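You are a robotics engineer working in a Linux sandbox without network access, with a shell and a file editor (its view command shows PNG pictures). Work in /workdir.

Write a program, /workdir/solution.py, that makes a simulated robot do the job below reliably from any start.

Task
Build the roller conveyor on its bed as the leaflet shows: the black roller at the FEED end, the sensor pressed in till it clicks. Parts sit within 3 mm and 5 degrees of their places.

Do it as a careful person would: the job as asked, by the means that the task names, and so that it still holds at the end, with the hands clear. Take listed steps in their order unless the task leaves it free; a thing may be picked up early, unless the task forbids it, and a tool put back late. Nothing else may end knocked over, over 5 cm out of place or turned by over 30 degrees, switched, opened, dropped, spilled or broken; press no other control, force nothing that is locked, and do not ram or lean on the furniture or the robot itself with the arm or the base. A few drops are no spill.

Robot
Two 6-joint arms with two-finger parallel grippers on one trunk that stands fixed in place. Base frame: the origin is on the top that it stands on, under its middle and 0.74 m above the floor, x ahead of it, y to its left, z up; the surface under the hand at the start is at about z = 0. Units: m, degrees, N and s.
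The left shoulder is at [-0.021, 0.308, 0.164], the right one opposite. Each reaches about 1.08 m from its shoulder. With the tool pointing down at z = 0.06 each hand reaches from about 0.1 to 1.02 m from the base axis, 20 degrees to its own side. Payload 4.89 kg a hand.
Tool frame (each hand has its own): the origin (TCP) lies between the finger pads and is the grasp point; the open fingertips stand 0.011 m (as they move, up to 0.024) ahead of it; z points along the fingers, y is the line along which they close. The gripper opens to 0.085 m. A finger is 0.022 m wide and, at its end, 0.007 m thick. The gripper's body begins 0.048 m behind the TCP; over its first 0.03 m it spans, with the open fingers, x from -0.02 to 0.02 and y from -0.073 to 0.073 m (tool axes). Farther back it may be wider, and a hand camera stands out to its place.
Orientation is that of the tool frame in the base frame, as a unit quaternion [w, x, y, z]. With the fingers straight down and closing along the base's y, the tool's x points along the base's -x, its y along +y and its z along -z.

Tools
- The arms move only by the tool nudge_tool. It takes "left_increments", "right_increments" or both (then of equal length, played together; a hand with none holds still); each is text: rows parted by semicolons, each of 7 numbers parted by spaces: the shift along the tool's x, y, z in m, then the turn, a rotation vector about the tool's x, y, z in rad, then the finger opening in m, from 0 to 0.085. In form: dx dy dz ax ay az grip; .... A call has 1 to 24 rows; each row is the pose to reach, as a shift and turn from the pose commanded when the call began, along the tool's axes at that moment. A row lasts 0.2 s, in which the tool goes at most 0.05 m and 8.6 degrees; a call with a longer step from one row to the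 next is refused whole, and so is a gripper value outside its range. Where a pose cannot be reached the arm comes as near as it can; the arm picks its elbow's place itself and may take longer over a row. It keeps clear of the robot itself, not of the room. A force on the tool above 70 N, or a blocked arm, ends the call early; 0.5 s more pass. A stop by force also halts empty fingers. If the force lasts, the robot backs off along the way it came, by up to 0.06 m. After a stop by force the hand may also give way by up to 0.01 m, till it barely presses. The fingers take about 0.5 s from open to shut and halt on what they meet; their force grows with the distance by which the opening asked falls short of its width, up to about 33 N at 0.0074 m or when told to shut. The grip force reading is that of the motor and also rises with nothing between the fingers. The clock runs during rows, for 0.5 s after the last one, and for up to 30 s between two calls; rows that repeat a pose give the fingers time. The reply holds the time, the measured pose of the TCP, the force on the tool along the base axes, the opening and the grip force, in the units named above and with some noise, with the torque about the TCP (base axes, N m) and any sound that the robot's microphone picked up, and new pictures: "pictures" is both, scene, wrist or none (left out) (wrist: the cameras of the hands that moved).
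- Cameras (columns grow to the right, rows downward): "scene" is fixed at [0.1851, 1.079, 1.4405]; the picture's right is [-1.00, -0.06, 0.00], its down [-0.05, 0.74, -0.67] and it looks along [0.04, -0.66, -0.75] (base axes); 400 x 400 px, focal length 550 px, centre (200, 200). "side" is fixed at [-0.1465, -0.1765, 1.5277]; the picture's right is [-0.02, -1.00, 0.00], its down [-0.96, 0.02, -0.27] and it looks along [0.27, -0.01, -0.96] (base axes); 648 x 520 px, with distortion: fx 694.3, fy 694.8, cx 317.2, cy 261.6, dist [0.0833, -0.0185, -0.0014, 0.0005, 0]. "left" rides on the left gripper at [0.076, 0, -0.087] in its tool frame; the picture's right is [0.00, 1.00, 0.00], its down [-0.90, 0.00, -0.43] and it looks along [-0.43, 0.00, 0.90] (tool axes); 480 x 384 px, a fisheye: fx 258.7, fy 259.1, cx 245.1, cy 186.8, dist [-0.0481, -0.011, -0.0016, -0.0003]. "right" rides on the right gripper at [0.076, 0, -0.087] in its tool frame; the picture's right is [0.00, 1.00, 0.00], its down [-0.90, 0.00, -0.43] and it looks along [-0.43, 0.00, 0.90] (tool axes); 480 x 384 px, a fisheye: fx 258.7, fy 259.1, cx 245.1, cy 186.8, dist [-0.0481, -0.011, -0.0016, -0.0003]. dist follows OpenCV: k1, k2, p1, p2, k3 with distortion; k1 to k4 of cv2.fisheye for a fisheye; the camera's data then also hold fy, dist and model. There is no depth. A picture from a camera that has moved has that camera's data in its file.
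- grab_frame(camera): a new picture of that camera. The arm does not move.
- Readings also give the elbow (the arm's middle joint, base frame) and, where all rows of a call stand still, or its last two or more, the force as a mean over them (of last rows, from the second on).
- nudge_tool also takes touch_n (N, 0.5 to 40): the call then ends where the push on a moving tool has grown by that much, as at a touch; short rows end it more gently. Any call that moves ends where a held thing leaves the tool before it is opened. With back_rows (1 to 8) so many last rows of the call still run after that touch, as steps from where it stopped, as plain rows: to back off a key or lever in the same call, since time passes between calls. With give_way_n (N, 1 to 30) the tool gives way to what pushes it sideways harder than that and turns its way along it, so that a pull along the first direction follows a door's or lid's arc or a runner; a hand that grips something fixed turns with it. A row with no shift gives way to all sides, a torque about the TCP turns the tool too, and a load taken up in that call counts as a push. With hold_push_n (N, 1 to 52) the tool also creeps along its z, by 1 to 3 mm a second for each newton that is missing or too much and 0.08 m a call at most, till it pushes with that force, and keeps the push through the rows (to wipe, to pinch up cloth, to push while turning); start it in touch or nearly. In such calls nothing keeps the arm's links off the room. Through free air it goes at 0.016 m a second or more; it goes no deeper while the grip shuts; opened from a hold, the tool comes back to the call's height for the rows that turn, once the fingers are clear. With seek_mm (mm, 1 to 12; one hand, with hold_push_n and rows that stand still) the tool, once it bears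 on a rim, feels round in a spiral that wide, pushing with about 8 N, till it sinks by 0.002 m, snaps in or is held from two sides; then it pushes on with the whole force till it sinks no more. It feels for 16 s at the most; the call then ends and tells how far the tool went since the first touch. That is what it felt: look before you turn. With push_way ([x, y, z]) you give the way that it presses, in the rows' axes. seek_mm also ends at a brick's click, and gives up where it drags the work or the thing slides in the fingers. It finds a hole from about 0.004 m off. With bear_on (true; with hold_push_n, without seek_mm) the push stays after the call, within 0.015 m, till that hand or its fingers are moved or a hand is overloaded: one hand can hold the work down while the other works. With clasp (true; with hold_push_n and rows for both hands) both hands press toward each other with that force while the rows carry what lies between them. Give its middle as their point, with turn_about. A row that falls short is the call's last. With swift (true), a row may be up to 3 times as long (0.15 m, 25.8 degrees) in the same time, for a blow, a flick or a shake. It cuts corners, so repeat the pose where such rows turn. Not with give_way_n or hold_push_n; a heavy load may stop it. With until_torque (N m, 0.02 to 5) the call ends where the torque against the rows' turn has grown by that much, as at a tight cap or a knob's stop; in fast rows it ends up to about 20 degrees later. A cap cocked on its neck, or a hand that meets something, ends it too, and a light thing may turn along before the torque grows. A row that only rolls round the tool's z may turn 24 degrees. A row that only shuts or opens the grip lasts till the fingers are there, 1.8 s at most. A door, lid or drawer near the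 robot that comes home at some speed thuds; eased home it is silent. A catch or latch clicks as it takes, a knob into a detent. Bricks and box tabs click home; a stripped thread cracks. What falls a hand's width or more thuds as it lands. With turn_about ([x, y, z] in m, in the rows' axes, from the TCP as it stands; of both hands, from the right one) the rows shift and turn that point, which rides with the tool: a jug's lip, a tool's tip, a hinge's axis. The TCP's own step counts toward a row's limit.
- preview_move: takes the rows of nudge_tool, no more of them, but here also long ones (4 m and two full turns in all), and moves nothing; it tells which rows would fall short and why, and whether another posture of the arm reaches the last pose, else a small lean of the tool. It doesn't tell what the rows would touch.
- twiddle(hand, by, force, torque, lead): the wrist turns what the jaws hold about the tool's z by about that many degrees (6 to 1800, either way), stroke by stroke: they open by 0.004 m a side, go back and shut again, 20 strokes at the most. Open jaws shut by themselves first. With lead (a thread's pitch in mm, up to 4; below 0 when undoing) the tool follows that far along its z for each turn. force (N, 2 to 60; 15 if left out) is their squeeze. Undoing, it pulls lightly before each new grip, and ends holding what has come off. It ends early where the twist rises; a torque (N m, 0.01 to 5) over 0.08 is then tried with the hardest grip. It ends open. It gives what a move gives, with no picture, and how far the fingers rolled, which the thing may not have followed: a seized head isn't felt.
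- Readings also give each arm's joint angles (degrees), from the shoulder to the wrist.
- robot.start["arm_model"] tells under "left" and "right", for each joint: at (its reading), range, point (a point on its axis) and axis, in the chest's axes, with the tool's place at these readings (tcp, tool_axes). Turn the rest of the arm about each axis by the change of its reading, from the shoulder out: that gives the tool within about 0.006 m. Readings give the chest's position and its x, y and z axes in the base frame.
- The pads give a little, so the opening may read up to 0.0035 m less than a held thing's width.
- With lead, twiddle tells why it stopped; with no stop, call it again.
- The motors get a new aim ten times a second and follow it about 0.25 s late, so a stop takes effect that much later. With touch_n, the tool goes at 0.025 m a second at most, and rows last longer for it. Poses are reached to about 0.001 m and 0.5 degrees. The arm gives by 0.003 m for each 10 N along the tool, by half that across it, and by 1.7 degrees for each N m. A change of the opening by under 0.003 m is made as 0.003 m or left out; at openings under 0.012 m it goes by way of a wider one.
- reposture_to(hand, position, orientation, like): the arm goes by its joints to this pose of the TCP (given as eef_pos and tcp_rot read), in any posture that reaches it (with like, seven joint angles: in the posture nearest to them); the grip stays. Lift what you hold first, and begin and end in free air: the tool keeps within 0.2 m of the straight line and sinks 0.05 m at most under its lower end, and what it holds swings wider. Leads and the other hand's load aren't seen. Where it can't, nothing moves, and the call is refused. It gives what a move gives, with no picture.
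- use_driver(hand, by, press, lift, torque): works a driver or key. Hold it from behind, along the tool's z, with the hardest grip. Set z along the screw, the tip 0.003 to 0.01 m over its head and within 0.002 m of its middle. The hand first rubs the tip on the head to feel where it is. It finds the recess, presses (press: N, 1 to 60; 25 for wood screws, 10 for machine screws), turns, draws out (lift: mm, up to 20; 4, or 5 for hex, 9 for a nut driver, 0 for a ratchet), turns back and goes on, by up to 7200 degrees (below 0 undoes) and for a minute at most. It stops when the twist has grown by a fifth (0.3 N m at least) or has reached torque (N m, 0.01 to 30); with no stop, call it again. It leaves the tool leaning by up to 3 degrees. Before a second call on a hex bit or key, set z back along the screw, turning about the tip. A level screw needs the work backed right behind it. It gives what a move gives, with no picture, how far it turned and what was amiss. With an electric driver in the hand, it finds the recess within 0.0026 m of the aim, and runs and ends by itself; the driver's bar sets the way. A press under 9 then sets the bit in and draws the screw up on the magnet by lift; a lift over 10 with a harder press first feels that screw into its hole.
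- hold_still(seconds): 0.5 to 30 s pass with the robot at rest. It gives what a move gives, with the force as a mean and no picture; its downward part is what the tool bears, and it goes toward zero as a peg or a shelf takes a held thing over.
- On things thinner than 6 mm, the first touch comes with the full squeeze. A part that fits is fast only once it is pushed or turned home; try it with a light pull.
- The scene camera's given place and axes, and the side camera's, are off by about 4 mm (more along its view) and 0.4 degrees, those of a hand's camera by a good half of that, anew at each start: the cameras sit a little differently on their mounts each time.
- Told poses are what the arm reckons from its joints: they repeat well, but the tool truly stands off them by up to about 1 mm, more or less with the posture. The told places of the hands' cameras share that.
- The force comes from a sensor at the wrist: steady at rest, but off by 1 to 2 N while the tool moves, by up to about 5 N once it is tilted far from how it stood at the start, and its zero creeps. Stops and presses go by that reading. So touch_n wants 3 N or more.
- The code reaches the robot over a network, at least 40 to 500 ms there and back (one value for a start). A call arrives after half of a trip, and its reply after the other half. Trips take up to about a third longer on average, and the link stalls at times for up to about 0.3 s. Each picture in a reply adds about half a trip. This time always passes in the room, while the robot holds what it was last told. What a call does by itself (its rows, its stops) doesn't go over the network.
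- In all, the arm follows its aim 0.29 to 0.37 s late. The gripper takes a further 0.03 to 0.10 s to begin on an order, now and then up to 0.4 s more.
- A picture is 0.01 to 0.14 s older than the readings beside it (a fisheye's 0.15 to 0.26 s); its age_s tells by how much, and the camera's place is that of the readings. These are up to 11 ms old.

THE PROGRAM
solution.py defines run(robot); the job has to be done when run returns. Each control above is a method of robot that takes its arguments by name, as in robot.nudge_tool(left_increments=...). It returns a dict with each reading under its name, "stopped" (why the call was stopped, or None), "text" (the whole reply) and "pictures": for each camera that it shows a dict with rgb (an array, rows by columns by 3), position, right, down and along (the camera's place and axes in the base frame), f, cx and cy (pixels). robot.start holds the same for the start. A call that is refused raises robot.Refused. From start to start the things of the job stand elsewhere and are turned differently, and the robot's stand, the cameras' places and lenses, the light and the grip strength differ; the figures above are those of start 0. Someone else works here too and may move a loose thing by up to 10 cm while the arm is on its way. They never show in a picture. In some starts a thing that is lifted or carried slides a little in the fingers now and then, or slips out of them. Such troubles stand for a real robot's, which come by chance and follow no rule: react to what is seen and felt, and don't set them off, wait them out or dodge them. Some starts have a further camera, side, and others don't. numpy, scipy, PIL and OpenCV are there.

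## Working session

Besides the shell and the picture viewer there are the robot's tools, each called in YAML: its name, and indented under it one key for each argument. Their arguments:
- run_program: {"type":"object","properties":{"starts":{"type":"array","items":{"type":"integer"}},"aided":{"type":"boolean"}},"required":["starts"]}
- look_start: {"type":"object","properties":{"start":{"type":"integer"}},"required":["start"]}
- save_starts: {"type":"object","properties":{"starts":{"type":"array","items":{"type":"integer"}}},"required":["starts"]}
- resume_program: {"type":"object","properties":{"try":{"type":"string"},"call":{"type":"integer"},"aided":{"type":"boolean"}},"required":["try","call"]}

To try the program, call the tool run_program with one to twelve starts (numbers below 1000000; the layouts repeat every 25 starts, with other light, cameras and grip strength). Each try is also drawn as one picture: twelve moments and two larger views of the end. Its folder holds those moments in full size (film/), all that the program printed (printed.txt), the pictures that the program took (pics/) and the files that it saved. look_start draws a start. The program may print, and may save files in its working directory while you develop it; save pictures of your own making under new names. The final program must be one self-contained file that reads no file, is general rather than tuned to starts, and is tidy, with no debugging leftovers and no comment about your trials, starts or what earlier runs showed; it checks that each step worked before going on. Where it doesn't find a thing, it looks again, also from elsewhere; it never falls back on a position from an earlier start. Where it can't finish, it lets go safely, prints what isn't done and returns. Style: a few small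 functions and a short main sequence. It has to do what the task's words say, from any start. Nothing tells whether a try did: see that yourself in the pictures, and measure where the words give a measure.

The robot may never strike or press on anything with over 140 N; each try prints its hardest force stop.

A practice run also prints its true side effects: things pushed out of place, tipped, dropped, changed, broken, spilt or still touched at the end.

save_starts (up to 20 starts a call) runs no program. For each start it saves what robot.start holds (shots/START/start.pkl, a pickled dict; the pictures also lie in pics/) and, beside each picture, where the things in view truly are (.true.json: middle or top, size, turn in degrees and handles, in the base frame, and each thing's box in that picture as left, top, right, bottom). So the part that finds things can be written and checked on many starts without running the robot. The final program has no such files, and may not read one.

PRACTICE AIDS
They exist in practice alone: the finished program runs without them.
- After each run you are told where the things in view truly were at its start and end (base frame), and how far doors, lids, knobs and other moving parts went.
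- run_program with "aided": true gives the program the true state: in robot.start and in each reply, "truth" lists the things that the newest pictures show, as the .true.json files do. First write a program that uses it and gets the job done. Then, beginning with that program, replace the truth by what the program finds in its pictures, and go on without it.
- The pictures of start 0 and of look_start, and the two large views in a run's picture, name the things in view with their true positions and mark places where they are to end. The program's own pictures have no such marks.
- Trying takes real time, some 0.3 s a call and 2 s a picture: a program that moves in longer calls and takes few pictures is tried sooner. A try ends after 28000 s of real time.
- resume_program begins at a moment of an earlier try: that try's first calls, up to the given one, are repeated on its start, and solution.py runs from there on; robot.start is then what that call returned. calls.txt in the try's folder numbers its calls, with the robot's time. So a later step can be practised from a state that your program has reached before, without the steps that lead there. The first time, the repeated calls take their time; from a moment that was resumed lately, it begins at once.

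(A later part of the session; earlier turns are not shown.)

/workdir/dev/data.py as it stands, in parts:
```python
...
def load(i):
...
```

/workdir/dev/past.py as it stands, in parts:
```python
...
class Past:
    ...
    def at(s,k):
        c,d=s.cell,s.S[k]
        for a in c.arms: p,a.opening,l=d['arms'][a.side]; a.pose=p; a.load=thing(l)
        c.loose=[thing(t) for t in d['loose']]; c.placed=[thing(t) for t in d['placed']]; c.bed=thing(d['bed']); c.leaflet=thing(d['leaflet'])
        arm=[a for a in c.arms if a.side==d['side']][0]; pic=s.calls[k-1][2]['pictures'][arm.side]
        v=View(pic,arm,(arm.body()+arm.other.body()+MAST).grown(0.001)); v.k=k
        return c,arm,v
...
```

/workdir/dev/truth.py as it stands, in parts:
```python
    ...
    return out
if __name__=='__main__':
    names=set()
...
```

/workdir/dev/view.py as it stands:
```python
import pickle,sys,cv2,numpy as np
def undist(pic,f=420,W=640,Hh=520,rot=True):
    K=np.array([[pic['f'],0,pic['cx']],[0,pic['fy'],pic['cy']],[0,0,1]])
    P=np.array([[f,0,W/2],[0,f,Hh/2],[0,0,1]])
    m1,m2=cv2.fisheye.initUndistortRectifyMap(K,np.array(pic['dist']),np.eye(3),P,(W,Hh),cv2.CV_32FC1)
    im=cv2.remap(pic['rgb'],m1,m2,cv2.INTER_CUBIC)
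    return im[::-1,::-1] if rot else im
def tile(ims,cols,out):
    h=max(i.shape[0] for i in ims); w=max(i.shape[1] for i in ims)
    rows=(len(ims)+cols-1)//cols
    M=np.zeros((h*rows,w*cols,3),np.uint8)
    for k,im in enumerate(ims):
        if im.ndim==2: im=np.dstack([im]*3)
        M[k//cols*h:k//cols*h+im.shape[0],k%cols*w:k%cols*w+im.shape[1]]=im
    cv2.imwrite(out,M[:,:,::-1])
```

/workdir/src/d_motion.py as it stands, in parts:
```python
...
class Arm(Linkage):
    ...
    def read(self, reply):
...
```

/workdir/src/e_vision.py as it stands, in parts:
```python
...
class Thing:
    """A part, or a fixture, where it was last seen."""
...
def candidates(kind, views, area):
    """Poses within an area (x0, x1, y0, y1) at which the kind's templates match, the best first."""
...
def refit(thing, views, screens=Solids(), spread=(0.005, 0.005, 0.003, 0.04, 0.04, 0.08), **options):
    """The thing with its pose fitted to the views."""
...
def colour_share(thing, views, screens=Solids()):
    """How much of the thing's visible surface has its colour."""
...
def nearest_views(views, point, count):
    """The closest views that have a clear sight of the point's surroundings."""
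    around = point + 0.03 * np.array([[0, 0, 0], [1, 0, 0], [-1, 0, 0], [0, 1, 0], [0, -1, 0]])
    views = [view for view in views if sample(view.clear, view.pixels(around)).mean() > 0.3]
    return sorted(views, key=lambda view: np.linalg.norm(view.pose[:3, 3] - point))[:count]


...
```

```bash
cd /workdir && cat src/e_vision.py src/g_plan.py
```

```text
from b_parts import *
from d_motion import *


# ---------------------------------------------------------------- seeing

def ramp(values, low, high):
    return np.clip((values - low) / (high - low), 0, 1)


class View:
    """A picture from a hand camera, with the pixels that the robot covers marked."""

    def __init__(self, picture, arm, blockers):
        self.arm, self.told = arm, arm.pose @ arm.mount
        self.centre = np.array([picture["cx"], picture["cy"]])
        self.focal = np.array([picture["f"], picture["fy"]])
        self.lens = np.r_[picture["dist"][3::-1], 1]
        self.image = cv2.GaussianBlur(picture["rgb"].astype(np.float32), (0, 0), 0.7)
        self.clear = self.uncovered(blockers)
        self.evidence = {}

    @property
    def pose(self):
        return self.told @ self.arm.camera_error

    def uncovered(self, blockers):
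        height, width = self.image.shape[:2]
        flat = (np.mgrid[1.5:height:4, 1.5:width:4][::-1].reshape(2, -1).T - self.centre) / self.focal
        table = np.linspace(0, 1.4, 50)
        angle = np.interp(np.hypot(*flat.T), table * np.polyval(self.lens, table ** 2), table)
        rays = np.c_[unit(flat) * np.sin(angle)[:, None], np.cos(angle)] @ self.pose[:3, :3].T
        eye = self.pose[:3, 3]
        ends = eye + rays * (eye[2] - 0.02) / np.maximum(-rays[:, 2:], 0.2)
        apart = [Solids(*solid) for solid in blockers if Solids(*solid).distance(eye) > 0.005]
        clear = (angle < 0.98) & ~joined(apart).hides(eye, ends)
        clear = cv2.erode(np.float32(clear).reshape(height // 4, -1), np.ones((3, 3)))
        return cv2.resize(clear, (width, height), interpolation=cv2.INTER_NEAREST)

    def project(self, points):
        """Pixels of points given in the camera's axes."""
        radius = np.hypot(points[..., 0], points[..., 1]) + 1e-9
        angle = np.minimum(np.arctan2(radius, points[..., 2]), 1.4)
        scale = angle * np.polyval(self.lens, angle ** 2) / radius
        return points[..., :2] * scale[..., None] * self.focal + self.centre

    def pixels(self, points):
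        return self.project(apply(inverse(self.pose), points))

    def shows(self, colour):
        """For each pixel, from 0 to 1, how much it looks like a part of that colour."""
        if colour not in self.evidence:
            self.evidence[colour] = np.float32(colour_evidence(self.image / self.arm.white, colour))
        return self.evidence[colour]


def sample(image, pixels):
    """Image values at a list or a table of pixels; zero outside."""
    if pixels.size == 0:
        return np.zeros(pixels.shape[:-1] + image.shape[2:])
    values = cv2.remap(image, np.float32(pixels if pixels.ndim == 3 else pixels[None]), None, cv2.INTER_LINEAR)
    return values if pixels.ndim == 3 else values[0]


HUES = {"blue": (229, 14, 0.3), "yellow": (49, 7, 0.4), "orange": (19, 7, 0.48), "red": (0, 7, 0.3)}


def colour_evidence(image, colour):
    hue, saturation, value = cv2.split(cv2.cvtColor(np.float32(image), cv2.COLOR_RGB2HSV))
    if colour in HUES:
        middle, width, palest = HUES[colour]
        off = np.abs((hue - middle + 180) % 360 - 180)
        return ramp(off, width + 4, width) * ramp(saturation, palest, palest + 0.12)
    grey = ramp(saturation, 0.35, 0.15)
    return {"black": ramp(value, 0.6, 0.35) * ramp(saturation, 0.45, 0.25),
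            "vivid": cv2.dilate(ramp(saturation, 0.56, 0.62), np.ones((7, 7))),
            "silver": grey * ramp(np.log(value + 0.01), -1.0, 0.7),
            "white": grey * ramp(np.log(value + 0.01), -0.4, 0.5),
            "ink": ramp(np.log(image.min(2) + 0.01), 0, -1.4)}[colour]


def find_edges(view, pixels, normals, reach, shiny):
    """How far along each normal the likeliest edge lies, and its contrast; on shiny parts hue counts most."""
    steps = np.arange(-reach - 1.5, reach + 1.51, 0.5)
    profile = sample(view.image, pixels[:, None] + steps[:, None] * normals[:, None])
    change = profile[:, 2:] - profile[:, :-2]
    if shiny:
        change = 2.5 * change - 2 * change.mean(2, keepdims=True)
    slope = np.linalg.norm(change, axis=2) / np.sqrt(profile[:, 1:-1].sum(2) + 30)
    before, peak, after = slope[:, :-2], slope[:, 1:-1], slope[:, 2:]
    steps = steps[2:-2]
    merit = np.minimum(peak, 1.5) * np.exp(-(steps / reach) ** 2) * (peak >= before) * (peak > after)
    best = np.arange(len(pixels)), merit.argmax(1)
    bend = np.minimum(before[best] - 2 * peak[best] + after[best], -1e-6)
    return steps[best[1]] + np.clip(0.25 * (before[best] - after[best]) / bend, -0.5, 0.5), peak[best] * (merit[best] > 0)


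def visible_edges(kind, view, in_camera, screens):
    """The edge points of a part that a view shows, and their directions."""
    eye = inverse(in_camera)[:3, 3]
    points, ways = kind.outline(eye)
    seen = sample(view.clear, view.project(apply(in_camera, points))) > 0.99
    seen &= np.abs(np.sum(unit(points - eye) * ways, axis=1)) < 0.97
    points, ways = points[seen], ways[seen]
    screens = screens.at(inverse(view.pose @ in_camera)) + kind.solids + (kind.marks or Solids())
    seen = ~screens.hides(eye, points)
    return points[seen], ways[seen]


def fit_edges(kind, views, in_camera, spread, screens=Solids(), reaches=(6, 4, 3, 2, 1.5, 1.5)):
    """Finds the parameters for which in_camera(parameters, view) lays the part's edges on the pictures'.

    The parameters start at zero, give or take the spread. Returns them and the share of edges found;
    of a shiny roller the ends count most, as any strip of bare table can look like its sides.
    """
    state, spread, shiny = np.zeros(len(spread)), np.asarray(spread), kind is SILVER_ROLLER
    for stage, reach in enumerate(reaches):
        if stage % 3 == 0:
            edges = [visible_edges(kind, view, in_camera(state, view), screens) for view in views]
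        slopes, misses, contrasts, telling = [], [], [], []
        for view, (points, ways) in zip(views, edges):
            if len(points) > 5:
                pose = in_camera(state, view)
                pixels = view.project(apply(pose, points))
                normals = unit(view.project(apply(pose, points + ways * 1e-4)) - pixels)[:, ::-1] * [1, -1]
                moved = np.array([apply(in_camera(state + step, view), points) for step in np.diag(spread) * 0.01])
                slopes.append(np.sum((view.project(moved) - pixels) * normals, axis=2).T * 100)
                miss, contrast = find_edges(view, pixels, normals, reach, shiny)
                misses.append(miss)
                contrasts.append(contrast)
                telling.append(np.where(shiny & (np.abs(points[:, 0]) < 0.032), 0.1, 1))
        if sum(map(len, misses)) < 20:
            return state, 0.0
        slopes, misses, contrasts, telling = map(np.concatenate, (slopes, misses, contrasts, telling))
        step = np.zeros(len(state))
        for _ in range(4):
            weights = ramp(contrasts, 0.15, 0.8) / (1 + ((misses - slopes @ step) / (0.3 * reach)) ** 2) / reach ** 2
            step = np.linalg.solve(slopes.T * weights @ slopes + np.eye(len(state)),
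                                   slopes.T * weights @ misses - state / spread)
        state = state + step * spread
    return state, np.average((np.abs(misses - slopes @ step) < 1) * ramp(contrasts, 0.15, 0.45), weights=telling)


@dataclass(eq=False)
class Thing:
    """A part, or a fixture, where it was last seen."""
    kind: Kind
    pose: np.ndarray
    support: float = 0.0            # the share of its edges that the pictures bore out
    views: list = field(default_factory=list)

    @property
    def solids(self):
        return (self.kind.solids + (self.kind.marks or Solids())).at(self.pose)

    @property
    def middle(self):
        return apply(self.pose, self.kind.core.mean(0))


def plan_view(views, colour, points):
    """A colour's evidence on a level grid, averaged over the views that see each point."""
    total, weights = np.full(points.shape[:2], 0.002), np.full(points.shape[:2], 0.01)
    for view in views:
        pixels, eye = view.pixels(points), view.pose[:3, 3]
        seen, evidence = sample(view.clear, pixels), sample(view.shows(colour), pixels)
        if colour in ("silver", "white"):
            seen *= 1 - sample(view.shows("vivid"), pixels)
            disc = cv2.getStructuringElement(cv2.MORPH_ELLIPSE, (13, 13))
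            evidence = np.clip(3 * cv2.morphologyEx(np.maximum(evidence, seen < 0.9), cv2.MORPH_TOPHAT, disc), 0, 1)
        weight = seen * (eye[2] / np.linalg.norm(points - eye, axis=2)) ** 4 / eye[2]
        total += weight * evidence
        weights += weight
    return np.float32(total / weights)


def candidates(kind, views, area):
    """Poses within an area (x0, x1, y0, y1) at which the kind's templates match, the best first."""
    y, x = np.mgrid[area[2]:area[3]:CELL, area[0]:area[1]:CELL]
    found = []
    for rest, templates in kind.templates:
        plans = {height: plan_view(views, kind.colour, np.stack([x, y, np.full_like(x, height)], -1))
                 for height in templates}
        size = len(next(iter(templates.values())))
        symmetric = all(np.allclose(t, t[::-1, ::-1], atol=1e-5) for t in templates.values())
        yaws = np.arange(-110, -69, 4) if kind is LEAFLET else np.arange(0, 180 if symmetric else 360, 270 / size)
        best, best_yaw = np.zeros(x.shape, np.float32), np.zeros(x.shape)
        for yaw in yaws:
            spin = cv2.getRotationMatrix2D((size // 2, size // 2), -yaw, 1)
            match = sum(cv2.filter2D(plans[height], -1, cv2.warpAffine(template, spin, (size, size)),
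                                     borderType=cv2.BORDER_REPLICATE) for height, template in templates.items())
            best_yaw[match > best] = yaw
            best = np.maximum(best, match)
        peaks = (best == cv2.dilate(best, np.ones((11, 11)))) & (best > 0.08)
        found += [(best[k], shift(x[k], y[k]) @ turn("z", best_yaw[k]) @ rest) for k in zip(*np.nonzero(peaks))]
    return sorted(found, key=lambda match: -match[0])


def refit(thing, views, screens=Solids(), spread=(0.005, 0.005, 0.003, 0.04, 0.04, 0.08), **options):
    """The thing with its pose fitted to the views."""
    pivot = shift(*thing.middle)
    rest = inverse(pivot) @ thing.pose
    state, support = fit_edges(thing.kind, views, lambda state, view: inverse(view.pose) @ pivot @ twist(state) @ rest,
                               spread, screens, **options)
    return Thing(thing.kind, pivot @ twist(state) @ rest, support, views)


def colour_share(thing, views, screens=Solids()):
    """How much of the thing's visible surface has its colour."""
    points = apply(thing.pose, thing.kind.core)
    values = []
    for view in views:
        pixels = view.pixels(points)
        seen = (sample(view.clear, pixels) > 0.99) & ~screens.hides(view.pose[:3, 3], points)
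        values.extend(sample(view.shows(thing.kind.colour), pixels[seen]))
    return np.sum(values) / (len(values) + 5)


def nearest_views(views, point, count):
    """The closest views that have a clear sight of the point's surroundings."""
    around = point + 0.03 * np.array([[0, 0, 0], [1, 0, 0], [-1, 0, 0], [0, 1, 0], [0, -1, 0]])
    views = [view for view in views if sample(view.clear, view.pixels(around)).mean() > 0.3]
    return sorted(views, key=lambda view: np.linalg.norm(view.pose[:3, 3] - point))[:count]


def find(kind, count, views, area, known=Solids()):
    """Up to so many things of a kind that the views show apart from what is known, the surest first."""
    found, tries = [], 0
    for match, pose in candidates(kind, views, area):
        guess = Thing(kind, pose)
        if np.mean(known.distance(apply(pose, kind.core)) < 0) > 0.15:
            continue
        thing = refit(guess, nearest_views(views, guess.middle, 8), known)
        share = colour_share(thing, thing.views, known)
        if thing.support > 0.35 and share > kind.least_share:
            found.append((thing.support + (match if kind.colour in ("silver", "white") else share), thing))
        tries += 1
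        if tries == count * len(kind.templates) + 4:
            break
    things = []
    for _, thing in sorted(found, key=lambda entry: -entry[0]):
        if all(other.solids.distance(apply(thing.pose, kind.core)).min() > 0 for other in things):
            things.append(thing)
    return things[:count]
from f_cell import *


# ---------------------------------------------------------------- choosing a grasp

STANDOFF = 0.045
HEADROOM = 0.012


@dataclass
class Transfer:
    """How one arm takes a part to its seat."""
    arm: Arm
    grasp: np.ndarray    # the tool in the part's axes
    twin: np.ndarray     # the part in its seat's axes
    width: float
    opening: float = 0.0
    release: float = 0.0
    park: float = 0.0


def rolled_up(part):
    """The turns about a roller's own axis at which it may be taken; for other parts, no turn."""
    if part.kind.solids is not ROLLER_SHAPE:
        return [np.eye(4)]
    upright = np.degrees(np.arctan2(-part.pose[2, 1], part.pose[2, 2]))
    return [turn("x", upright + roll) for roll in (0, -15, 15, -30, 30, -45, 45)]


def clearance(arm, tool, rise, obstacles, width, others):
    """The widest safe opening at a tool pose, and the gaps that remain on the ways in and out; or None."""
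    tools = [tool, tool @ shift(z=-0.015), tool @ shift(z=-STANDOFF), shift(z=rise / 2) @ tool, shift(z=rise) @ tool]
    postures = [arm.solve(pose) for pose in tools]
    if any(posture is None for posture in postures):
        return None
    for spare, need in (0.022, 0.002), (0.012, 0.002), (0.007, 0.001), (0.0045, -0.0005):
        own, free = arm.gaps(postures, obstacles, width + spare, others=others)
        if own.min() < -0.01 or free.min() < -0.012:
            return None
        if own.min() > 0.006 and free[:3].min() > need:
            return width + spare, own.min(), free[:3].min()
    return None


def transfers(cell, part, seat):
    """The workable ways to carry a part to a seat, about the best first."""
    options = []
    for (cost, grasp, width), roll, twin in itertools.product(part.kind.grasps, rolled_up(part), part.kind.twins):
        pick, place = part.pose @ roll @ grasp, seat @ twin @ grasp
        if lean(pick) < 62 and lean(place) < 92:
            for arm in cell.arms:
                postures = arm.solve(pick), arm.solve(place)
                if postures[0] is not None and postures[1] is not None:
                    strain = sum(abs(p[5]) / 8 + abs(p[2] - 2) ** 2 / 2 for p in postures)
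                    options.append((cost + lean(pick) / 25 + lean(place) / 35 + strain, arm, grasp, roll, twin, width))
    options.sort(key=lambda option: option[0])
    around_part = cell.obstacles()
    around_seat = cell.obstacles(but=part)
    for park in PARK_HEADINGS:
        parked = {arm: arm.other.body(park_posture(arm.other, park)) for arm in cell.arms}
        ready = []
        for cost, arm, grasp, roll, twin, width in options:
            while ready and ready[0][0] < cost:
                yield ready.pop(0)[1]
            rise = part.kind.entry + HEADROOM
            pick = clearance(arm, part.pose @ roll @ grasp, rise, around_part, width, parked[arm])
            place = pick and clearance(arm, seat @ twin @ grasp, rise, around_seat + part.kind.solids.at(seat @ twin),
                                       width, parked[arm])
            if place:
                cost += 2 * ramp(min(pick[1], place[1]), 0.025, 0.005) + 0.5 * ramp(min(pick[2], place[2]), 0.003, 0)
                ready.append((cost, Transfer(arm, roll @ grasp, twin @ inverse(roll), width, pick[0], place[0], park)))
                ready.sort(key=lambda entry: entry[0])
        yield from (transfer for _, transfer in ready)
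```

```bash
cd /workdir && cat src/h_find.py src/i_hands.py src/j_job.py solution.py; cat dev/rec.py dev/past.py dev/calls.py dev/pics.py dev/sub.py; ls runs dev
```

```text
from g_plan import *


# ---------------------------------------------------------------- finding a loose part

def around(point, reach):
    return point[0] - reach, point[0] + reach, point[1] - reach, point[1] + reach


def confirmed(thing, view, screens):
    """Whether a view shows the thing where it is thought to be."""
    support = refit(thing, [view], screens, spread=[1e-5] * 6, reaches=(2,)).support
    share = colour_share(thing, [view], screens)
    log(f"    confirm {thing.kind.name} support {support:.2f} share {share:.2f}")  # dev
    return support > 0.35 and share > thing.kind.least_share


def best_lookalike(part, screens):
    """The part in that one of its similar poses which its pictures bear out best."""
    middle = shift(*part.kind.core.mean(0))
    fits = [refit(Thing(part.kind, part.pose @ middle @ twin @ inverse(middle)), part.views, screens,
                  spread=(0.005, 0.005, 0.003, 0.04, 0.04, 0.3), reaches=(10, 8, 6, 4, 3, 2, 1.5, 1.5))
            for twin in part.kind.lookalikes]
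    log("    lookalikes", [round(float(fit.support), 2) for fit in [part, *fits]])  # dev
    return max([part, *fits], key=lambda fit: fit.support)


def look_round(cell, guess, distance):
    """The parts of a guess's kind that new pictures from that distance show, the nearest to it first."""
    spot = guess.middle
    views = cell.look_at(spot, distance=distance)
    found = find(guess.kind, 2, views, around(spot, 0.2 + distance / 3), cell.things(but=guess)) if views else []
    log("    look", guess.kind.name, np.round(spot, 3), round(distance, 2), len(views),  # dev
        [(np.round(part.middle, 4).tolist(), round(float(part.support), 2)) for part in found])  # dev
    return sorted(found, key=lambda part: np.linalg.norm(part.middle - spot))


def inspect(cell, guess):
    """Measures a part from close by, and follows it up if it has moved. None if it is gone."""
    for _ in range(3):
        found = look_round(cell, guess, 0.11 + guess.kind.length / 3)
        if found and np.linalg.norm(found[0].middle - guess.middle) < 0.045:
            cell.loose += found[1:]
            return best_lookalike(found[0], cell.things(but=guess))
        found = found or look_round(cell, guess, 0.3)
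        if not found:
            return None
        guess.pose = found[0].pose
    return None


def redness(pose, view):
    """How red the middle of the sensor's top face looks, or None where the view does not show it."""
    points = apply(pose, [(x, y, 0.015) for x in (-0.002, 0, 0.002) for y in (-0.002, 0, 0.002)])
    pixels = view.pixels(points)
    if unit(view.pose[:3, 3] - points[4]) @ pose[:3, 2] < 0.3 or sample(view.clear, pixels).min() < 1:
        return None
    return sample(view.shows("red"), pixels).mean()


def find_dot(cell, sensor):
    """Turns the sensor's pose so that its z axis points to the end with the red dot."""
    ends, reds = [sensor.pose, sensor.pose @ turn("x", 180)], []
    for end in ends:
        if end[2, 2] > -0.5 and all(redness(end, view) is None for view in sensor.views):
            sensor.views = sensor.views + cell.look_at(sensor.middle, 1, facing=unit(end[:3, 2] + 1.2 * UP))
        seen = [red for red in (redness(end, view) for view in sensor.views) if red is not None]
        reds.append(max(seen, default=0.2))
        log("    dot", seen)  # dev
        if reds[-1] > 0.4:
            break
    if max(reds) < 0.15 or min(reds) == max(reds) == 0.2:
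        raise Setback("the sensor's red dot is not in sight")
    sensor.pose = ends[np.argmax(reds)]


def search_spots(cell, start):
    """Spots all over the table, the nearest to a start first."""
    x0, x1, y0, y1 = cell.table_area()
    spots = itertools.product(np.linspace(x0 + 0.15, x1 - 0.17, 3), np.linspace(y0 + 0.17, y1 - 0.1, 6), [0])
    return sorted(spots, key=lambda spot: np.linalg.norm(spot - start))


def loose_parts(cell, kind):
    """The loose parts of a kind, each freshly measured; when none is known, the table is searched."""
    guesses = [part for part in cell.loose if part.kind is kind]
    spots = search_spots(cell, (guesses or [cell.bed])[0].middle)
    while guesses or spots and not any(part.kind is kind for part in cell.loose):
        if not guesses:
            guesses = look_round(cell, Thing(kind, shift(*spots.pop(0))), 0.27)
            cell.loose += guesses
            continue
        guess = guesses.pop(0)
        part = inspect(cell, guess)
        cell.loose.remove(guess)
        if part:
            cell.loose.insert(0, part)
            if kind is SENSOR:
                find_dot(cell, part)
            yield part
from h_find import *


# ---------------------------------------------------------------- picking and seating

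SLIDE = 0.025
PADS = shift(z=0.012)


def fit_load(load, view, slide, spread, reaches):
    """The load, in the tool's axes, fitted to a view from the same hand after a slide between the pads."""
    rest = twist(slide) @ inverse(PADS) @ load.pose
    state, support = fit_edges(
        load.kind, [view], lambda state, view: inverse(view.pose) @ view.arm.pose @ PADS @ twist(state) @ rest,
        (spread, 0.0004, spread, 0.005, 0.01, 0.008), reaches=reaches)
    return Thing(load.kind, PADS @ twist(state) @ rest, support)


def measure_load(cell, arm):
    """Finds, in a new picture, where the load sits in the fingers; the less change that takes, the likelier."""
    view, load = cell.snap(arm), arm.load
    fall = unit(-arm.pose[2, :3] * [1, 0, 1])

    def merit(fit):
        slide = offset(PADS, fit.pose @ inverse(load.pose) @ PADS)
        return (fit.support - 0.05 * ramp(np.linalg.norm(slide[:3]), 0.0005, 0.003)
                - 0.1 * ramp(abs(slide[4]), 0.01, 0.05) - 0.1 * ramp(-slide[:3] @ fall, 0.001, 0.004))

    fits = [fit_load(load, view, [*fall * drop * MM, 0, np.radians(pitch), 0], 0.002, (5, 3, 2))
            for drop in range(-6, 43, 3) for pitch in (0, -3, 3, -7, 7)]
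    fits = [fit_load(fit, view, np.zeros(6), 0.001, (3, 2, 1.5)) for fit in sorted(fits, key=merit)[-5:]]
    arm.load = max(fit_load(load, view, np.zeros(6), 0.0005, (4, 3, 2, 1.5)), *fits, key=merit)
    log("    in hand", show(PADS, arm.load.pose @ inverse(load.pose) @ PADS),  # dev
        f"support {arm.load.support:.2f} best {max(fit.support for fit in fits):.2f}")  # dev
    return view


def pick(cell, part, transfer):
    """From above the part: checks that it is still there, grips it and lifts it."""
    arm, view, screens = transfer.arm, cell.snap(transfer.arm), cell.things(but=part)
    seen = refit(part, [view, *part.views], screens, spread=(0.003, 0.003, 0.002, 0.03, 0.03, 0.04))
    log("    hover", show(part.pose, seen.pose), f"support {seen.support:.2f}")  # dev
    if not confirmed(seen, view, screens):
        raise Setback(f"the {part.kind.name} is no longer where it was seen")
    part.pose = seen.pose
    grasp = part.pose @ transfer.grasp
    arm.glide(grasp @ shift(z=-0.03), touch_n=6)
    arm.glide(grasp, stride=0.005, touch_n=6)
    log("    down", show(grasp, arm.pose), arm.force)  # dev
    if offset(arm.pose, grasp)[2] < 0.003:
        arm.set_grip(0)
    log("    grip", arm.opening, show(grasp, arm.pose), arm.force)  # dev
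    if not transfer.width - 0.004 < arm.opening < transfer.width + 0.002:
        let_go(arm, transfer.opening)
        raise Setback(f"the fingers did not get hold of the {part.kind.name}")
    cell.loose.remove(part)
    miss = offset(arm.pose, grasp)
    arm.load, arm.held = Thing(part.kind, shift(miss[0], 0, miss[2]) @ inverse(transfer.grasp)), arm.opening
    arm.glide(shift(z=part.kind.entry + HEADROOM + 0.006) @ grasp, stride=0.008)
    measure_load(cell, arm)


def let_go(arm, opening):
    arm.load = None
    arm.set_grip(opening)
    arm.glide(arm.pose @ shift(z=-STANDOFF), stride=0.015)


def lower(arm, goal):
    """Lowers the load into its seat, feeling round if it bears on a rim; tells whether it got there."""
    kind = arm.load.kind
    arm.glide(shift(z=kind.entry + HEADROOM + SLIDE) @ goal)
    if not arm.glide(shift(z=kind.entry + 0.004) @ goal, stride=0.004, touch_n=6):
        arm.glide(shift(z=-0.003) @ goal, stride=0.002, touch_n=6)
    log("    lowered", np.round((arm.pose[:3, 3] - goal[:3, 3]) * 1000, 1), arm.force)  # dev
    if arm.pose[2, 3] > goal[2, 3] + 0.002:
        arm.press(10)
        log("    pressed", np.round((arm.pose[:3, 3] - goal[:3, 3]) * 1000, 1), arm.force)  # dev
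    if arm.pose[2, 3] > goal[2, 3] + 0.004 or kind is SENSOR:
        arm.press(32 if kind is SENSOR else 10, seek_mm=4)
        log("    sought", np.round((arm.pose[:3, 3] - goal[:3, 3]) * 1000, 1), arm.force)  # dev
    return arm.pose[2, 3] < goal[2, 3] + kind.entry - 0.004


def realign(cell, step, view, screens):
    """Corrects the bed with all that stands on it, and then the step's own supports, from a view."""
    spread = (0.0015, 0.0015, 0.0008, 0.004, 0.004, 0.005)
    bed = refit(cell.bed, [view], cell.things(but=cell.bed) + screens, spread, reaches=(4, 3, 2, 1.5))
    log("    bed", show(cell.bed.pose, bed.pose), f"{bed.support:.2f}")  # dev
    if bed.support > 0.5:
        for thing in *cell.placed, cell.bed:
            thing.pose = bed.pose @ inverse(cell.bed.pose) @ thing.pose
    for support in [cell.placed[index] for index in step.on]:
        seen = refit(support, [view], cell.things(but=support) + screens, np.divide(spread, 2), reaches=(3, 2, 1.5))
        log("    support", support.kind.name, show(support.pose, seen.pose), f"{seen.support:.2f}")  # dev
        if seen.support > 0.5:
            support.pose = seen.pose


def seat_load(cell, step, arm, twin):
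    """Carries the load to its seat and sets it in; gives the opening at which to let go of it."""
    kind, rise = step.kind, step.kind.entry + HEADROOM + SLIDE
    for _ in range(5):
        goal = step.seat(cell) @ twin @ inverse(arm.load.pose)
        if not cell.go(arm, shift(z=rise) @ goal, then=[goal]):
            break
        view = measure_load(cell, arm)
        realign(cell, step, view, arm.load.solids.at(arm.pose))
        goal = step.seat(cell) @ twin @ inverse(arm.load.pose)
        if lower(arm, goal):
            return
        arm.glide(shift(z=goal[2, 3] + rise - arm.pose[2, 3]) @ arm.pose, stride=0.006)
    raise Setback(f"the {kind.name} does not go into its seat")


def check_seated(cell, step, arm, twin):
    """Looks at a part that was let go of; it counts as placed only if it is seen in its seat."""
    part = Thing(step.kind, step.seat(cell) @ twin)
    for look in (lambda: [cell.snap(arm)]), (lambda: cell.look_at(part.middle, distance=0.18)):
        seen = refit(part, look(), cell.things(), spread=(0.0015, 0.0015, 0.001, 0.01, 0.01, 0.01))
        log("    placed", show(part.pose, seen.pose), f"support {seen.support:.2f}")  # dev
        distance, angle = pose_error(part.pose, seen.pose)
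        if seen.support > 0.5 and distance < 0.003 and angle < 4:
            cell.placed.append(seen)
            return
    cell.loose.insert(0, part)
    raise Setback(f"the {step.kind.name} is not in its seat")
from i_hands import *


# ---------------------------------------------------------------- the job

@dataclass
class Step:
    """A part and its seat: a place on the bed, or on the parts that some earlier steps set."""
    kind: Kind
    place: np.ndarray
    on: tuple = ()

    def seat(self, cell):
        drifts = [cell.placed[index].middle - Thing(STEPS[index].kind, cell.bed.pose @ STEPS[index].place).middle
                  for index in self.on]
        return shift(*np.mean(drifts or [np.zeros(3)], axis=0)) @ cell.bed.pose @ self.place


STEPS = ([Step(FRAME, shift(0, y, 0.012)) for y in (0.04, -0.04)]
         + [Step(BLACK_ROLLER if x == NOTCHES[0] else SILVER_ROLLER, shift(x * MM, 0, 0.051) @ turn("z", 90), (0, 1))
            for x in NOTCHES]
         + [Step(RAIL, shift(0, y, 0.062), (index,)) for index, y in enumerate((0.04, -0.04))]
         + [Step(END_STOP, shift(0.145, 0, 0.012)), Step(ARCH, shift(0.04, 0, 0.012)),
            Step(SENSOR, shift(0.04, 0, 0.135), (11,))])


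def install(cell, step):
    """One attempt to bring a part to its seat."""
    for part in loose_parts(cell, step.kind):
        for transfer in itertools.islice(transfers(cell, part, step.seat(cell)), 8):
            arm, grasp = transfer.arm, part.pose @ transfer.grasp
            log(f"  {arm.side} lean {lean(grasp):.0f}/{lean(step.seat(cell) @ transfer.twin @ transfer.grasp):.0f}",  # dev
                transfer.opening, transfer.release, transfer.park, np.round(transfer.grasp[:3, 3], 3))  # dev
            cell.park(arm.other, transfer.park)
            arm.set_grip(transfer.opening)
            if cell.go(arm, grasp @ shift(z=-STANDOFF), then=[grasp]):
                pick(cell, part, transfer)
                seat_load(cell, step, arm, transfer.twin)
                let_go(arm, transfer.release)
                return check_seated(cell, step, arm, transfer.twin)
    raise Setback(f"no {step.kind.name} can be taken to its seat")


def recover(cell):
    for arm in cell.arms:
        if arm.load and arm.opening < arm.held - 0.004:
            x, y, _ = apply(arm.pose, arm.load.middle)
            cell.loose.insert(0, Thing(arm.load.kind, shift(x, y) @ arm.load.kind.rests[-1][0]))
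            arm.load = None
            arm.set_grip(WIDE_OPEN)


def run(robot):
    cell = Cell(robot)
    cell.explore()
    log([(t.kind.name, np.round(t.middle, 3).tolist(), round(float(t.support), 2)) for t in cell.loose])  # dev
    for step in STEPS:
        for _ in range(4):
            log(step.kind.name)  # dev
            try:
                install(cell, step)
                break
            except Setback as setback:
                print("SETBACK", setback)
                recover(cell)
                if any(arm.load for arm in cell.arms):
                    return
        else:
            return
    for arm in cell.arms:
        cell.park(arm)
    print("ALL DONE")
import sys; sys.path[:0]=['/workdir/dev','/workdir/src']
import j_job, rec
def run(robot):
    r=rec.Recorder(robot)
    try: j_job.run(r)
    finally: r.save()
import pickle,time,sys
def hook(calls_len,states):
    """record light cell state at each snap"""
    import f_cell
    orig=f_cell.Cell.snap
    def T(t): return t and (t.kind.name,t.pose.copy(),float(t.support))
    def snap(c,arm):
        v=orig(c,arm); v.k=calls_len()
        states[v.k]=dict(side=arm.side,caller=sys._getframe(1).f_code.co_name,arms={a.side:(a.pose.copy(),a.opening,T(a.load)) for a in c.arms},
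                         loose=[T(t) for t in c.loose],placed=[T(t) for t in c.placed],bed=T(c.bed),leaflet=T(c.leaflet))
        states['cal']={a.side:(a.camera_error.copy(),a.white.copy()) for a in c.arms}
        return v
    f_cell.Cell.snap=snap
class Recorder:
    """Wraps the robot, keeps every call and reply for offline replay."""
    def __init__(s,robot):
        s.robot=robot; s.start=robot.start; s.Refused=robot.Refused; s.calls=[]; s.states={}
        hook(lambda:len(s.calls),s.states)
    def __getattr__(s,name):
        f=getattr(s.robot,name)
        def call(**kw):
            try: r=f(**kw)
            except s.Refused as e:
                s.calls.append((name,kw,str(e))); raise
            s.calls.append((name,kw,r))
            if name=='grab_frame': print(f'      #{len(s.calls)}',end='')
            return r
        return call
    def save(s):
        pickle.dump((s.start,s.calls),open('rec.pkl','wb')); pickle.dump(s.states,open('states.pkl','wb'))
class Replay:
    class Refused(Exception): pass
    def __init__(s,path): s.start,s.calls=pickle.load(open(path,'rb')); s.k=0
    def __getattr__(s,name):
        def call(**kw):
            if s.k>=len(s.calls): raise SystemExit('replay over')
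            n,k,r=s.calls[s.k]; s.k+=1
            if n!=name: raise SystemExit(f'replay diverged at {s.k}: {n} vs {name}')
            if isinstance(r,str): raise s.Refused(r)
            return r
        return call
"""Past(run).at(k) -> (cell, arm, view) as they were at the snap of call k"""
import sys,pickle; sys.path[:0]=['/workdir/dev','/workdir/src']
from j_job import *
from view import tile
KINDS={k.name:k for k in [*KIT,BED,LEAFLET]}
def thing(t): return t and Thing(KINDS[t[0]],t[1].copy(),t[2])
class Past:
    def __init__(s,run):
        s.start,s.calls=pickle.load(open(f'/workdir/runs/{run}/rec.pkl','rb')); s.S=pickle.load(open(f'/workdir/runs/{run}/states.pkl','rb'))
        s.cell=Cell(s); s.keys=[k for k in s.S if k!='cal']
        for a in s.cell.arms: a.camera_error,a.white=s.S['cal'][a.side]
    def at(s,k):
        c,d=s.cell,s.S[k]
        for a in c.arms: p,a.opening,l=d['arms'][a.side]; a.pose=p; a.load=thing(l)
        c.loose=[thing(t) for t in d['loose']]; c.placed=[thing(t) for t in d['placed']]; c.bed=thing(d['bed']); c.leaflet=thing(d['leaflet'])
        arm=[a for a in c.arms if a.side==d['side']][0]; pic=s.calls[k-1][2]['pictures'][arm.side]
        v=View(pic,arm,(arm.body()+arm.other.body()+MAST).grown(0.001)); v.k=k
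        return c,arm,v
def overlay(things,v,label='',screens=Solids(),size=480,zoom=True):
    px=[v.pixels(apply(t.pose,visible_edges(t.kind,v,inverse(v.pose)@t.pose,screens)[0])) for t in things]
    allpx=np.concatenate(px) if px and zoom else np.zeros((0,2))
    if not len(allpx): allpx=np.array([[15,15.],[465,369]])
    lo,hi=allpx.min(0),allpx.max(0); c=(lo+hi)/2; z=size/max((hi-lo).max()+30,90)
    A=np.array([[-z,0,size/2+z*c[0]],[0,-z,size/2+z*c[1]]])
    im=cv2.warpAffine(np.uint8(np.clip(v.image/v.arm.white*170,0,255)),A,(size,size),flags=cv2.INTER_CUBIC)
    for p,col in zip(px,itertools.cycle([(0,255,0),(255,0,255),(255,255,0),(0,255,255)])):
        for u,w in p@A[:,:2].T+A[:,2]: cv2.circle(im,(int(round(u)),int(round(w))),1,col,-1)
    cv2.putText(im,f'{v.k} {label}',(4,16),0,0.5,(255,255,0),1); return im
def sheet(ims,cols=3): tile(ims,cols,'/workdir/dev/v.png')
import pickle,sys,numpy as np
s,c=pickle.load(open(f'/workdir/runs/{sys.argv[1]}/rec.pkl','rb'))
lo,hi=int(sys.argv[2]),int(sys.argv[3])
for i,(n,k,r) in enumerate(c):
    if lo<=i+1<=hi:
        side='left' if 'left_increments' in k or k.get('camera')=='left' else 'right'
        if n=='nudge_tool' and not isinstance(r,str):
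            extra=[l for l in r['text'].split('\n') if not l.startswith(('time_s','left','right','chest'))]
            print(i+1,r['time_s'],side,len(k[side+'_increments'].split(';')),{a:b for a,b in k.items() if 'incr' not in a and a!='push_way'},r[side+'_eef_pos'],r[side+'_grip_width'],r[side+'_ft_force'],[e[:170] for e in extra])
        elif n!='preview_move': print(i+1,n,side)
import pickle,sys,numpy as np,cv2
from view import tile
s,c=pickle.load(open(f'/workdir/runs/{sys.argv[1]}/rec.pkl','rb'))
ims=[]
for k in sys.argv[2:]:
    p=list(c[int(k)-1][2]['pictures'].values())[0]; im=np.ascontiguousarray(p['rgb'][::-1,::-1]); cv2.putText(im,k,(4,16),0,0.6,(255,255,0),2); ims.append(im)
tile(ims,3,'/workdir/dev/v.png')
def sub(p,*pairs):
    p='/workdir/src/'+p; s=open(p).read()
    for a,b in pairs:
        assert s.count(a)==1,(p,a,s.count(a))
        s=s.replace(a,b)
    open(p,'w').write(s)
def between(p,first,last,new):
    """replace from the text first up to (not including) the text last (None: the end)"""
    p='/workdir/src/'+p; s=open(p).read()
    a=s.index(first); b=len(s) if last is None else s.index(last,a+1)
    open(p,'w').write(s[:a]+new+s[b:])
dev:
__pycache__
base.py
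calR13.npy
calls.py
data.py
m1.png
m2.png
m2.py
m3.png
m3.py
m4.py
m5.py
m6.py
m7.py
m8.py
m_bed.py
meas.py
mkstates.py
mock.py
mont.py
past.py
pics.py
prev.py
rec.py
replay.py
show_survey.py
sub.py
t1.py
t10.py
t11.py
t12.py
t13.py
t2.py
t3.py
t4.py
t5.py
t6.py
t7.py
t8.py
t9.py
truth.py
v.png
v2.png
view.py
wrapper.py

runs:
003_start13
004_start13
005_start13
006_start13
007_start13
008_start0
008_start21
008_start3
009_start0
009_start1
009_start14
009_start15
009_start16
009_start17
009_start21
009_start3
009_start6
009_start8
010_start17
011_start17
012_start17
013_start17
014_start17
015_start0
015_start17
016_start0
016_start17
017_start0
017_start1
017_start2
```

```bash
cd /workdir && cat > dev/build.py <<'EOF'
"""build.py [final]: concatenates src into solution.py (final) or restores the dev wrapper"""
import re,sys,shutil
ORDER='a_geometry c_arm b_parts d_motion e_vision f_cell g_plan h_find i_hands j_job'.split()
def text():
    out=[]
    for name in ORDER:
        lines=[l for l in open(f'/workdir/src/{name}.py').read().split('\n') if not re.match(r'from [a-z]_\w+ import \*',l) and not l.endswith('# dev')]
        out.append('\n'.join(lines).strip('\n'))
    s='\n\n\n'.join(out)+'\n'
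    return re.sub(r'\n{4,}','\n\n\n',s)
if __name__=='__main__':
    if sys.argv[1:]==['final']:
        s=text(); compile(s,'solution.py','exec'); open('/workdir/solution.py','w').write(s); print(len(s.split('\n')),'lines')
    else: shutil.copy('/workdir/dev/wrapper.py','/workdir/solution.py'); print('wrapper')
EOF
cat runs/017_start1/printed.txt | head -30; ls runs/017_start1 runs/017_start1/pics | head -60; cd dev; python -c "
from past import *
import pickle
s,c=pickle.load(open('/workdir/runs/017_start1/rec.pkl','rb'))
print([(i+1,k['camera']) for i,(n,k,r) in enumerate(c) if n=='grab_frame'])
print(len(c))
"
```

```text
      #5      #8      #11      #14      #17      #20      #23      #26      #29      #32      #35      #38      #41      #44      #47      #50      #53      #56      #59      #62      #65      #68      #71      #74Traceback (most recent call last):
  File "<frozen runpy>", line 203, in _run_module_as_main
  File "<frozen runpy>", line 88, in _run_code
  File "solution.py", line 5, in run
    try: j_job.run(r)
         ~~~~~~~~~^^^
  File "/workdir/src/j_job.py", line 55, in run
    cell.explore()
    ~~~~~~~~~~~~^^
  File "/workdir/src/f_cell.py", line 92, in explore
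    raise Setback("the bed and the leaflet are not in sight")
a_geometry.Setback: the bed and the leaflet are not in sight
runs/017_start1:
calls.txt
film
film.png
pics
printed.txt
rec.pkl
solution.py
states.pkl

runs/017_start1/pics:
000_left.json
000_left.png
000_right.json
000_right.png
000_scene.json
000_scene.png
000_side.json
000_side.png
006_left.json
006_left.png
009_left.json
009_left.png
013_right.json
013_right.png
016_right.json
016_right.png
020_right.json
020_right.png
023_right.json
023_right.png
027_left.json
027_left.png
030_left.json
030_left.png
034_right.json
034_right.png
038_right.json
038_right.png
041_left.json
041_left.png
045_left.json
045_left.png
048_left.json
048_left.png
052_left.json
052_left.png
055_right.json
055_right.png
059_right.json
059_right.png
063_left.json
063_left.png
066_left.json
066_left.png
070_right.json
070_right.png
073_right.json
073_right.png
077_right.json
[(5, 'left'), (8, 'left'), (11, 'right'), (14, 'right'), (17, 'right'), (20, 'right'), (23, 'left'), (26, 'left'), (29, 'right'), (32, 'right'), (35, 'left'), (38, 'left'), (41, 'left'), (44, 'left'), (47, 'right'), (50, 'right'), (53, 'left'), (56, 'left'), (59, 'right'), (62, 'right'), (65, 'right'), (68, 'right'), (71, 'left'), (74, 'left')]
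74
```

```bash
cd /workdir/dev; python pics.py 017_start1 5 8 11 14 17 20 23 26 29; cat > t14.py <<'EOF'
from past import *
P=Past(sys.argv[1])
views=[P.at(k)[2] for k in P.keys[:8]]
print([a.white for a in P.cell.arms])
for kind,area in (BED,(0.05, 0.6, -0.6, 0.6)),(LEAFLET,(0.25, 0.8, -0.7, 0.7)):
    for match,pose in candidates(kind,views,area)[:5]:
        g=Thing(kind,pose); t=refit(g,nearest_views(views,g.middle,8))
        print(kind.name,round(float(match),2),np.round(pose[:3,3],3),np.round(np.degrees(np.arctan2(pose[1,0],pose[0,0]))),np.round(t.pose[:3,3],3),round(t.support,2),round(colour_share(t,t.views),2))
EOF
python t14.py 017_start1; python -c "
import json;print([ (t['name'] if 'name' in t else t) for t in json.load(open('/workdir/shots/1/'+[f for f in __import__('os').listdir('/workdir/shots/1') if 'true' in f][0]))][:3])" 2>&1 | head -5; ls ../shots/1
```

```text
[array([100.8,  93.6,  84. ]), array([112.8, 115.2, 114. ])]
bed 0.26 [ 0.305 -0.048  0.   ] -90.0 [ 0.308 -0.05  -0.001] 0.69 0.31
bed 0.11 [0.287 0.12  0.   ] 101.0 [ 0.29   0.12  -0.001] 0.3 0.18
bed 0.09 [ 0.365 -0.165  0.   ] 143.0 [ 0.367 -0.164 -0.001] 0.24 0.15
bed 0.08 [0.251 0.408 0.   ] -83.0 [0.247 0.408 0.001] 0.21 0.15
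bed 0.08 [0.233 0.405 0.   ] -81.0 [0.236 0.406 0.001] 0.18 0.16
leaflet 0.27 [ 0.538 -0.025  0.   ] -90.0 [ 0.537 -0.021  0.003] 0.91 0.08
leaflet 0.19 [ 0.445 -0.301  0.   ] -98.0 [ 0.443 -0.297  0.002] 0.21 0.23
leaflet 0.18 [ 0.466 -0.31   0.   ] -110.0 [ 0.468 -0.31  -0.   ] 0.23 0.24
leaflet 0.18 [ 0.355 -0.328  0.   ] -70.0 [ 0.359 -0.325 -0.004] 0.27 0.31
leaflet 0.17 [ 0.397 -0.193  0.   ] -82.0 [ 0.394 -0.194  0.002] 0.24 0.19
Traceback (most recent call last):
  File "<string>", line 2, in <module>
    import json;print([ (t['name'] if 'name' in t else t) for t in json.load(open('/workdir/shots/1/'+[f for f in __import__('os').listdir('/workdir/shots/1') if 'true' in f][0]))][:3])
                                                                                                      ~~~~~~~~~~~~~~~~~~~~~~~~~~~~~~~~~~~~~~~~~~~~~~~~~~~~~~~~~~~~~~~~~~~~~~~~^^^
IndexError: list index out of range
pics
start.pkl
```

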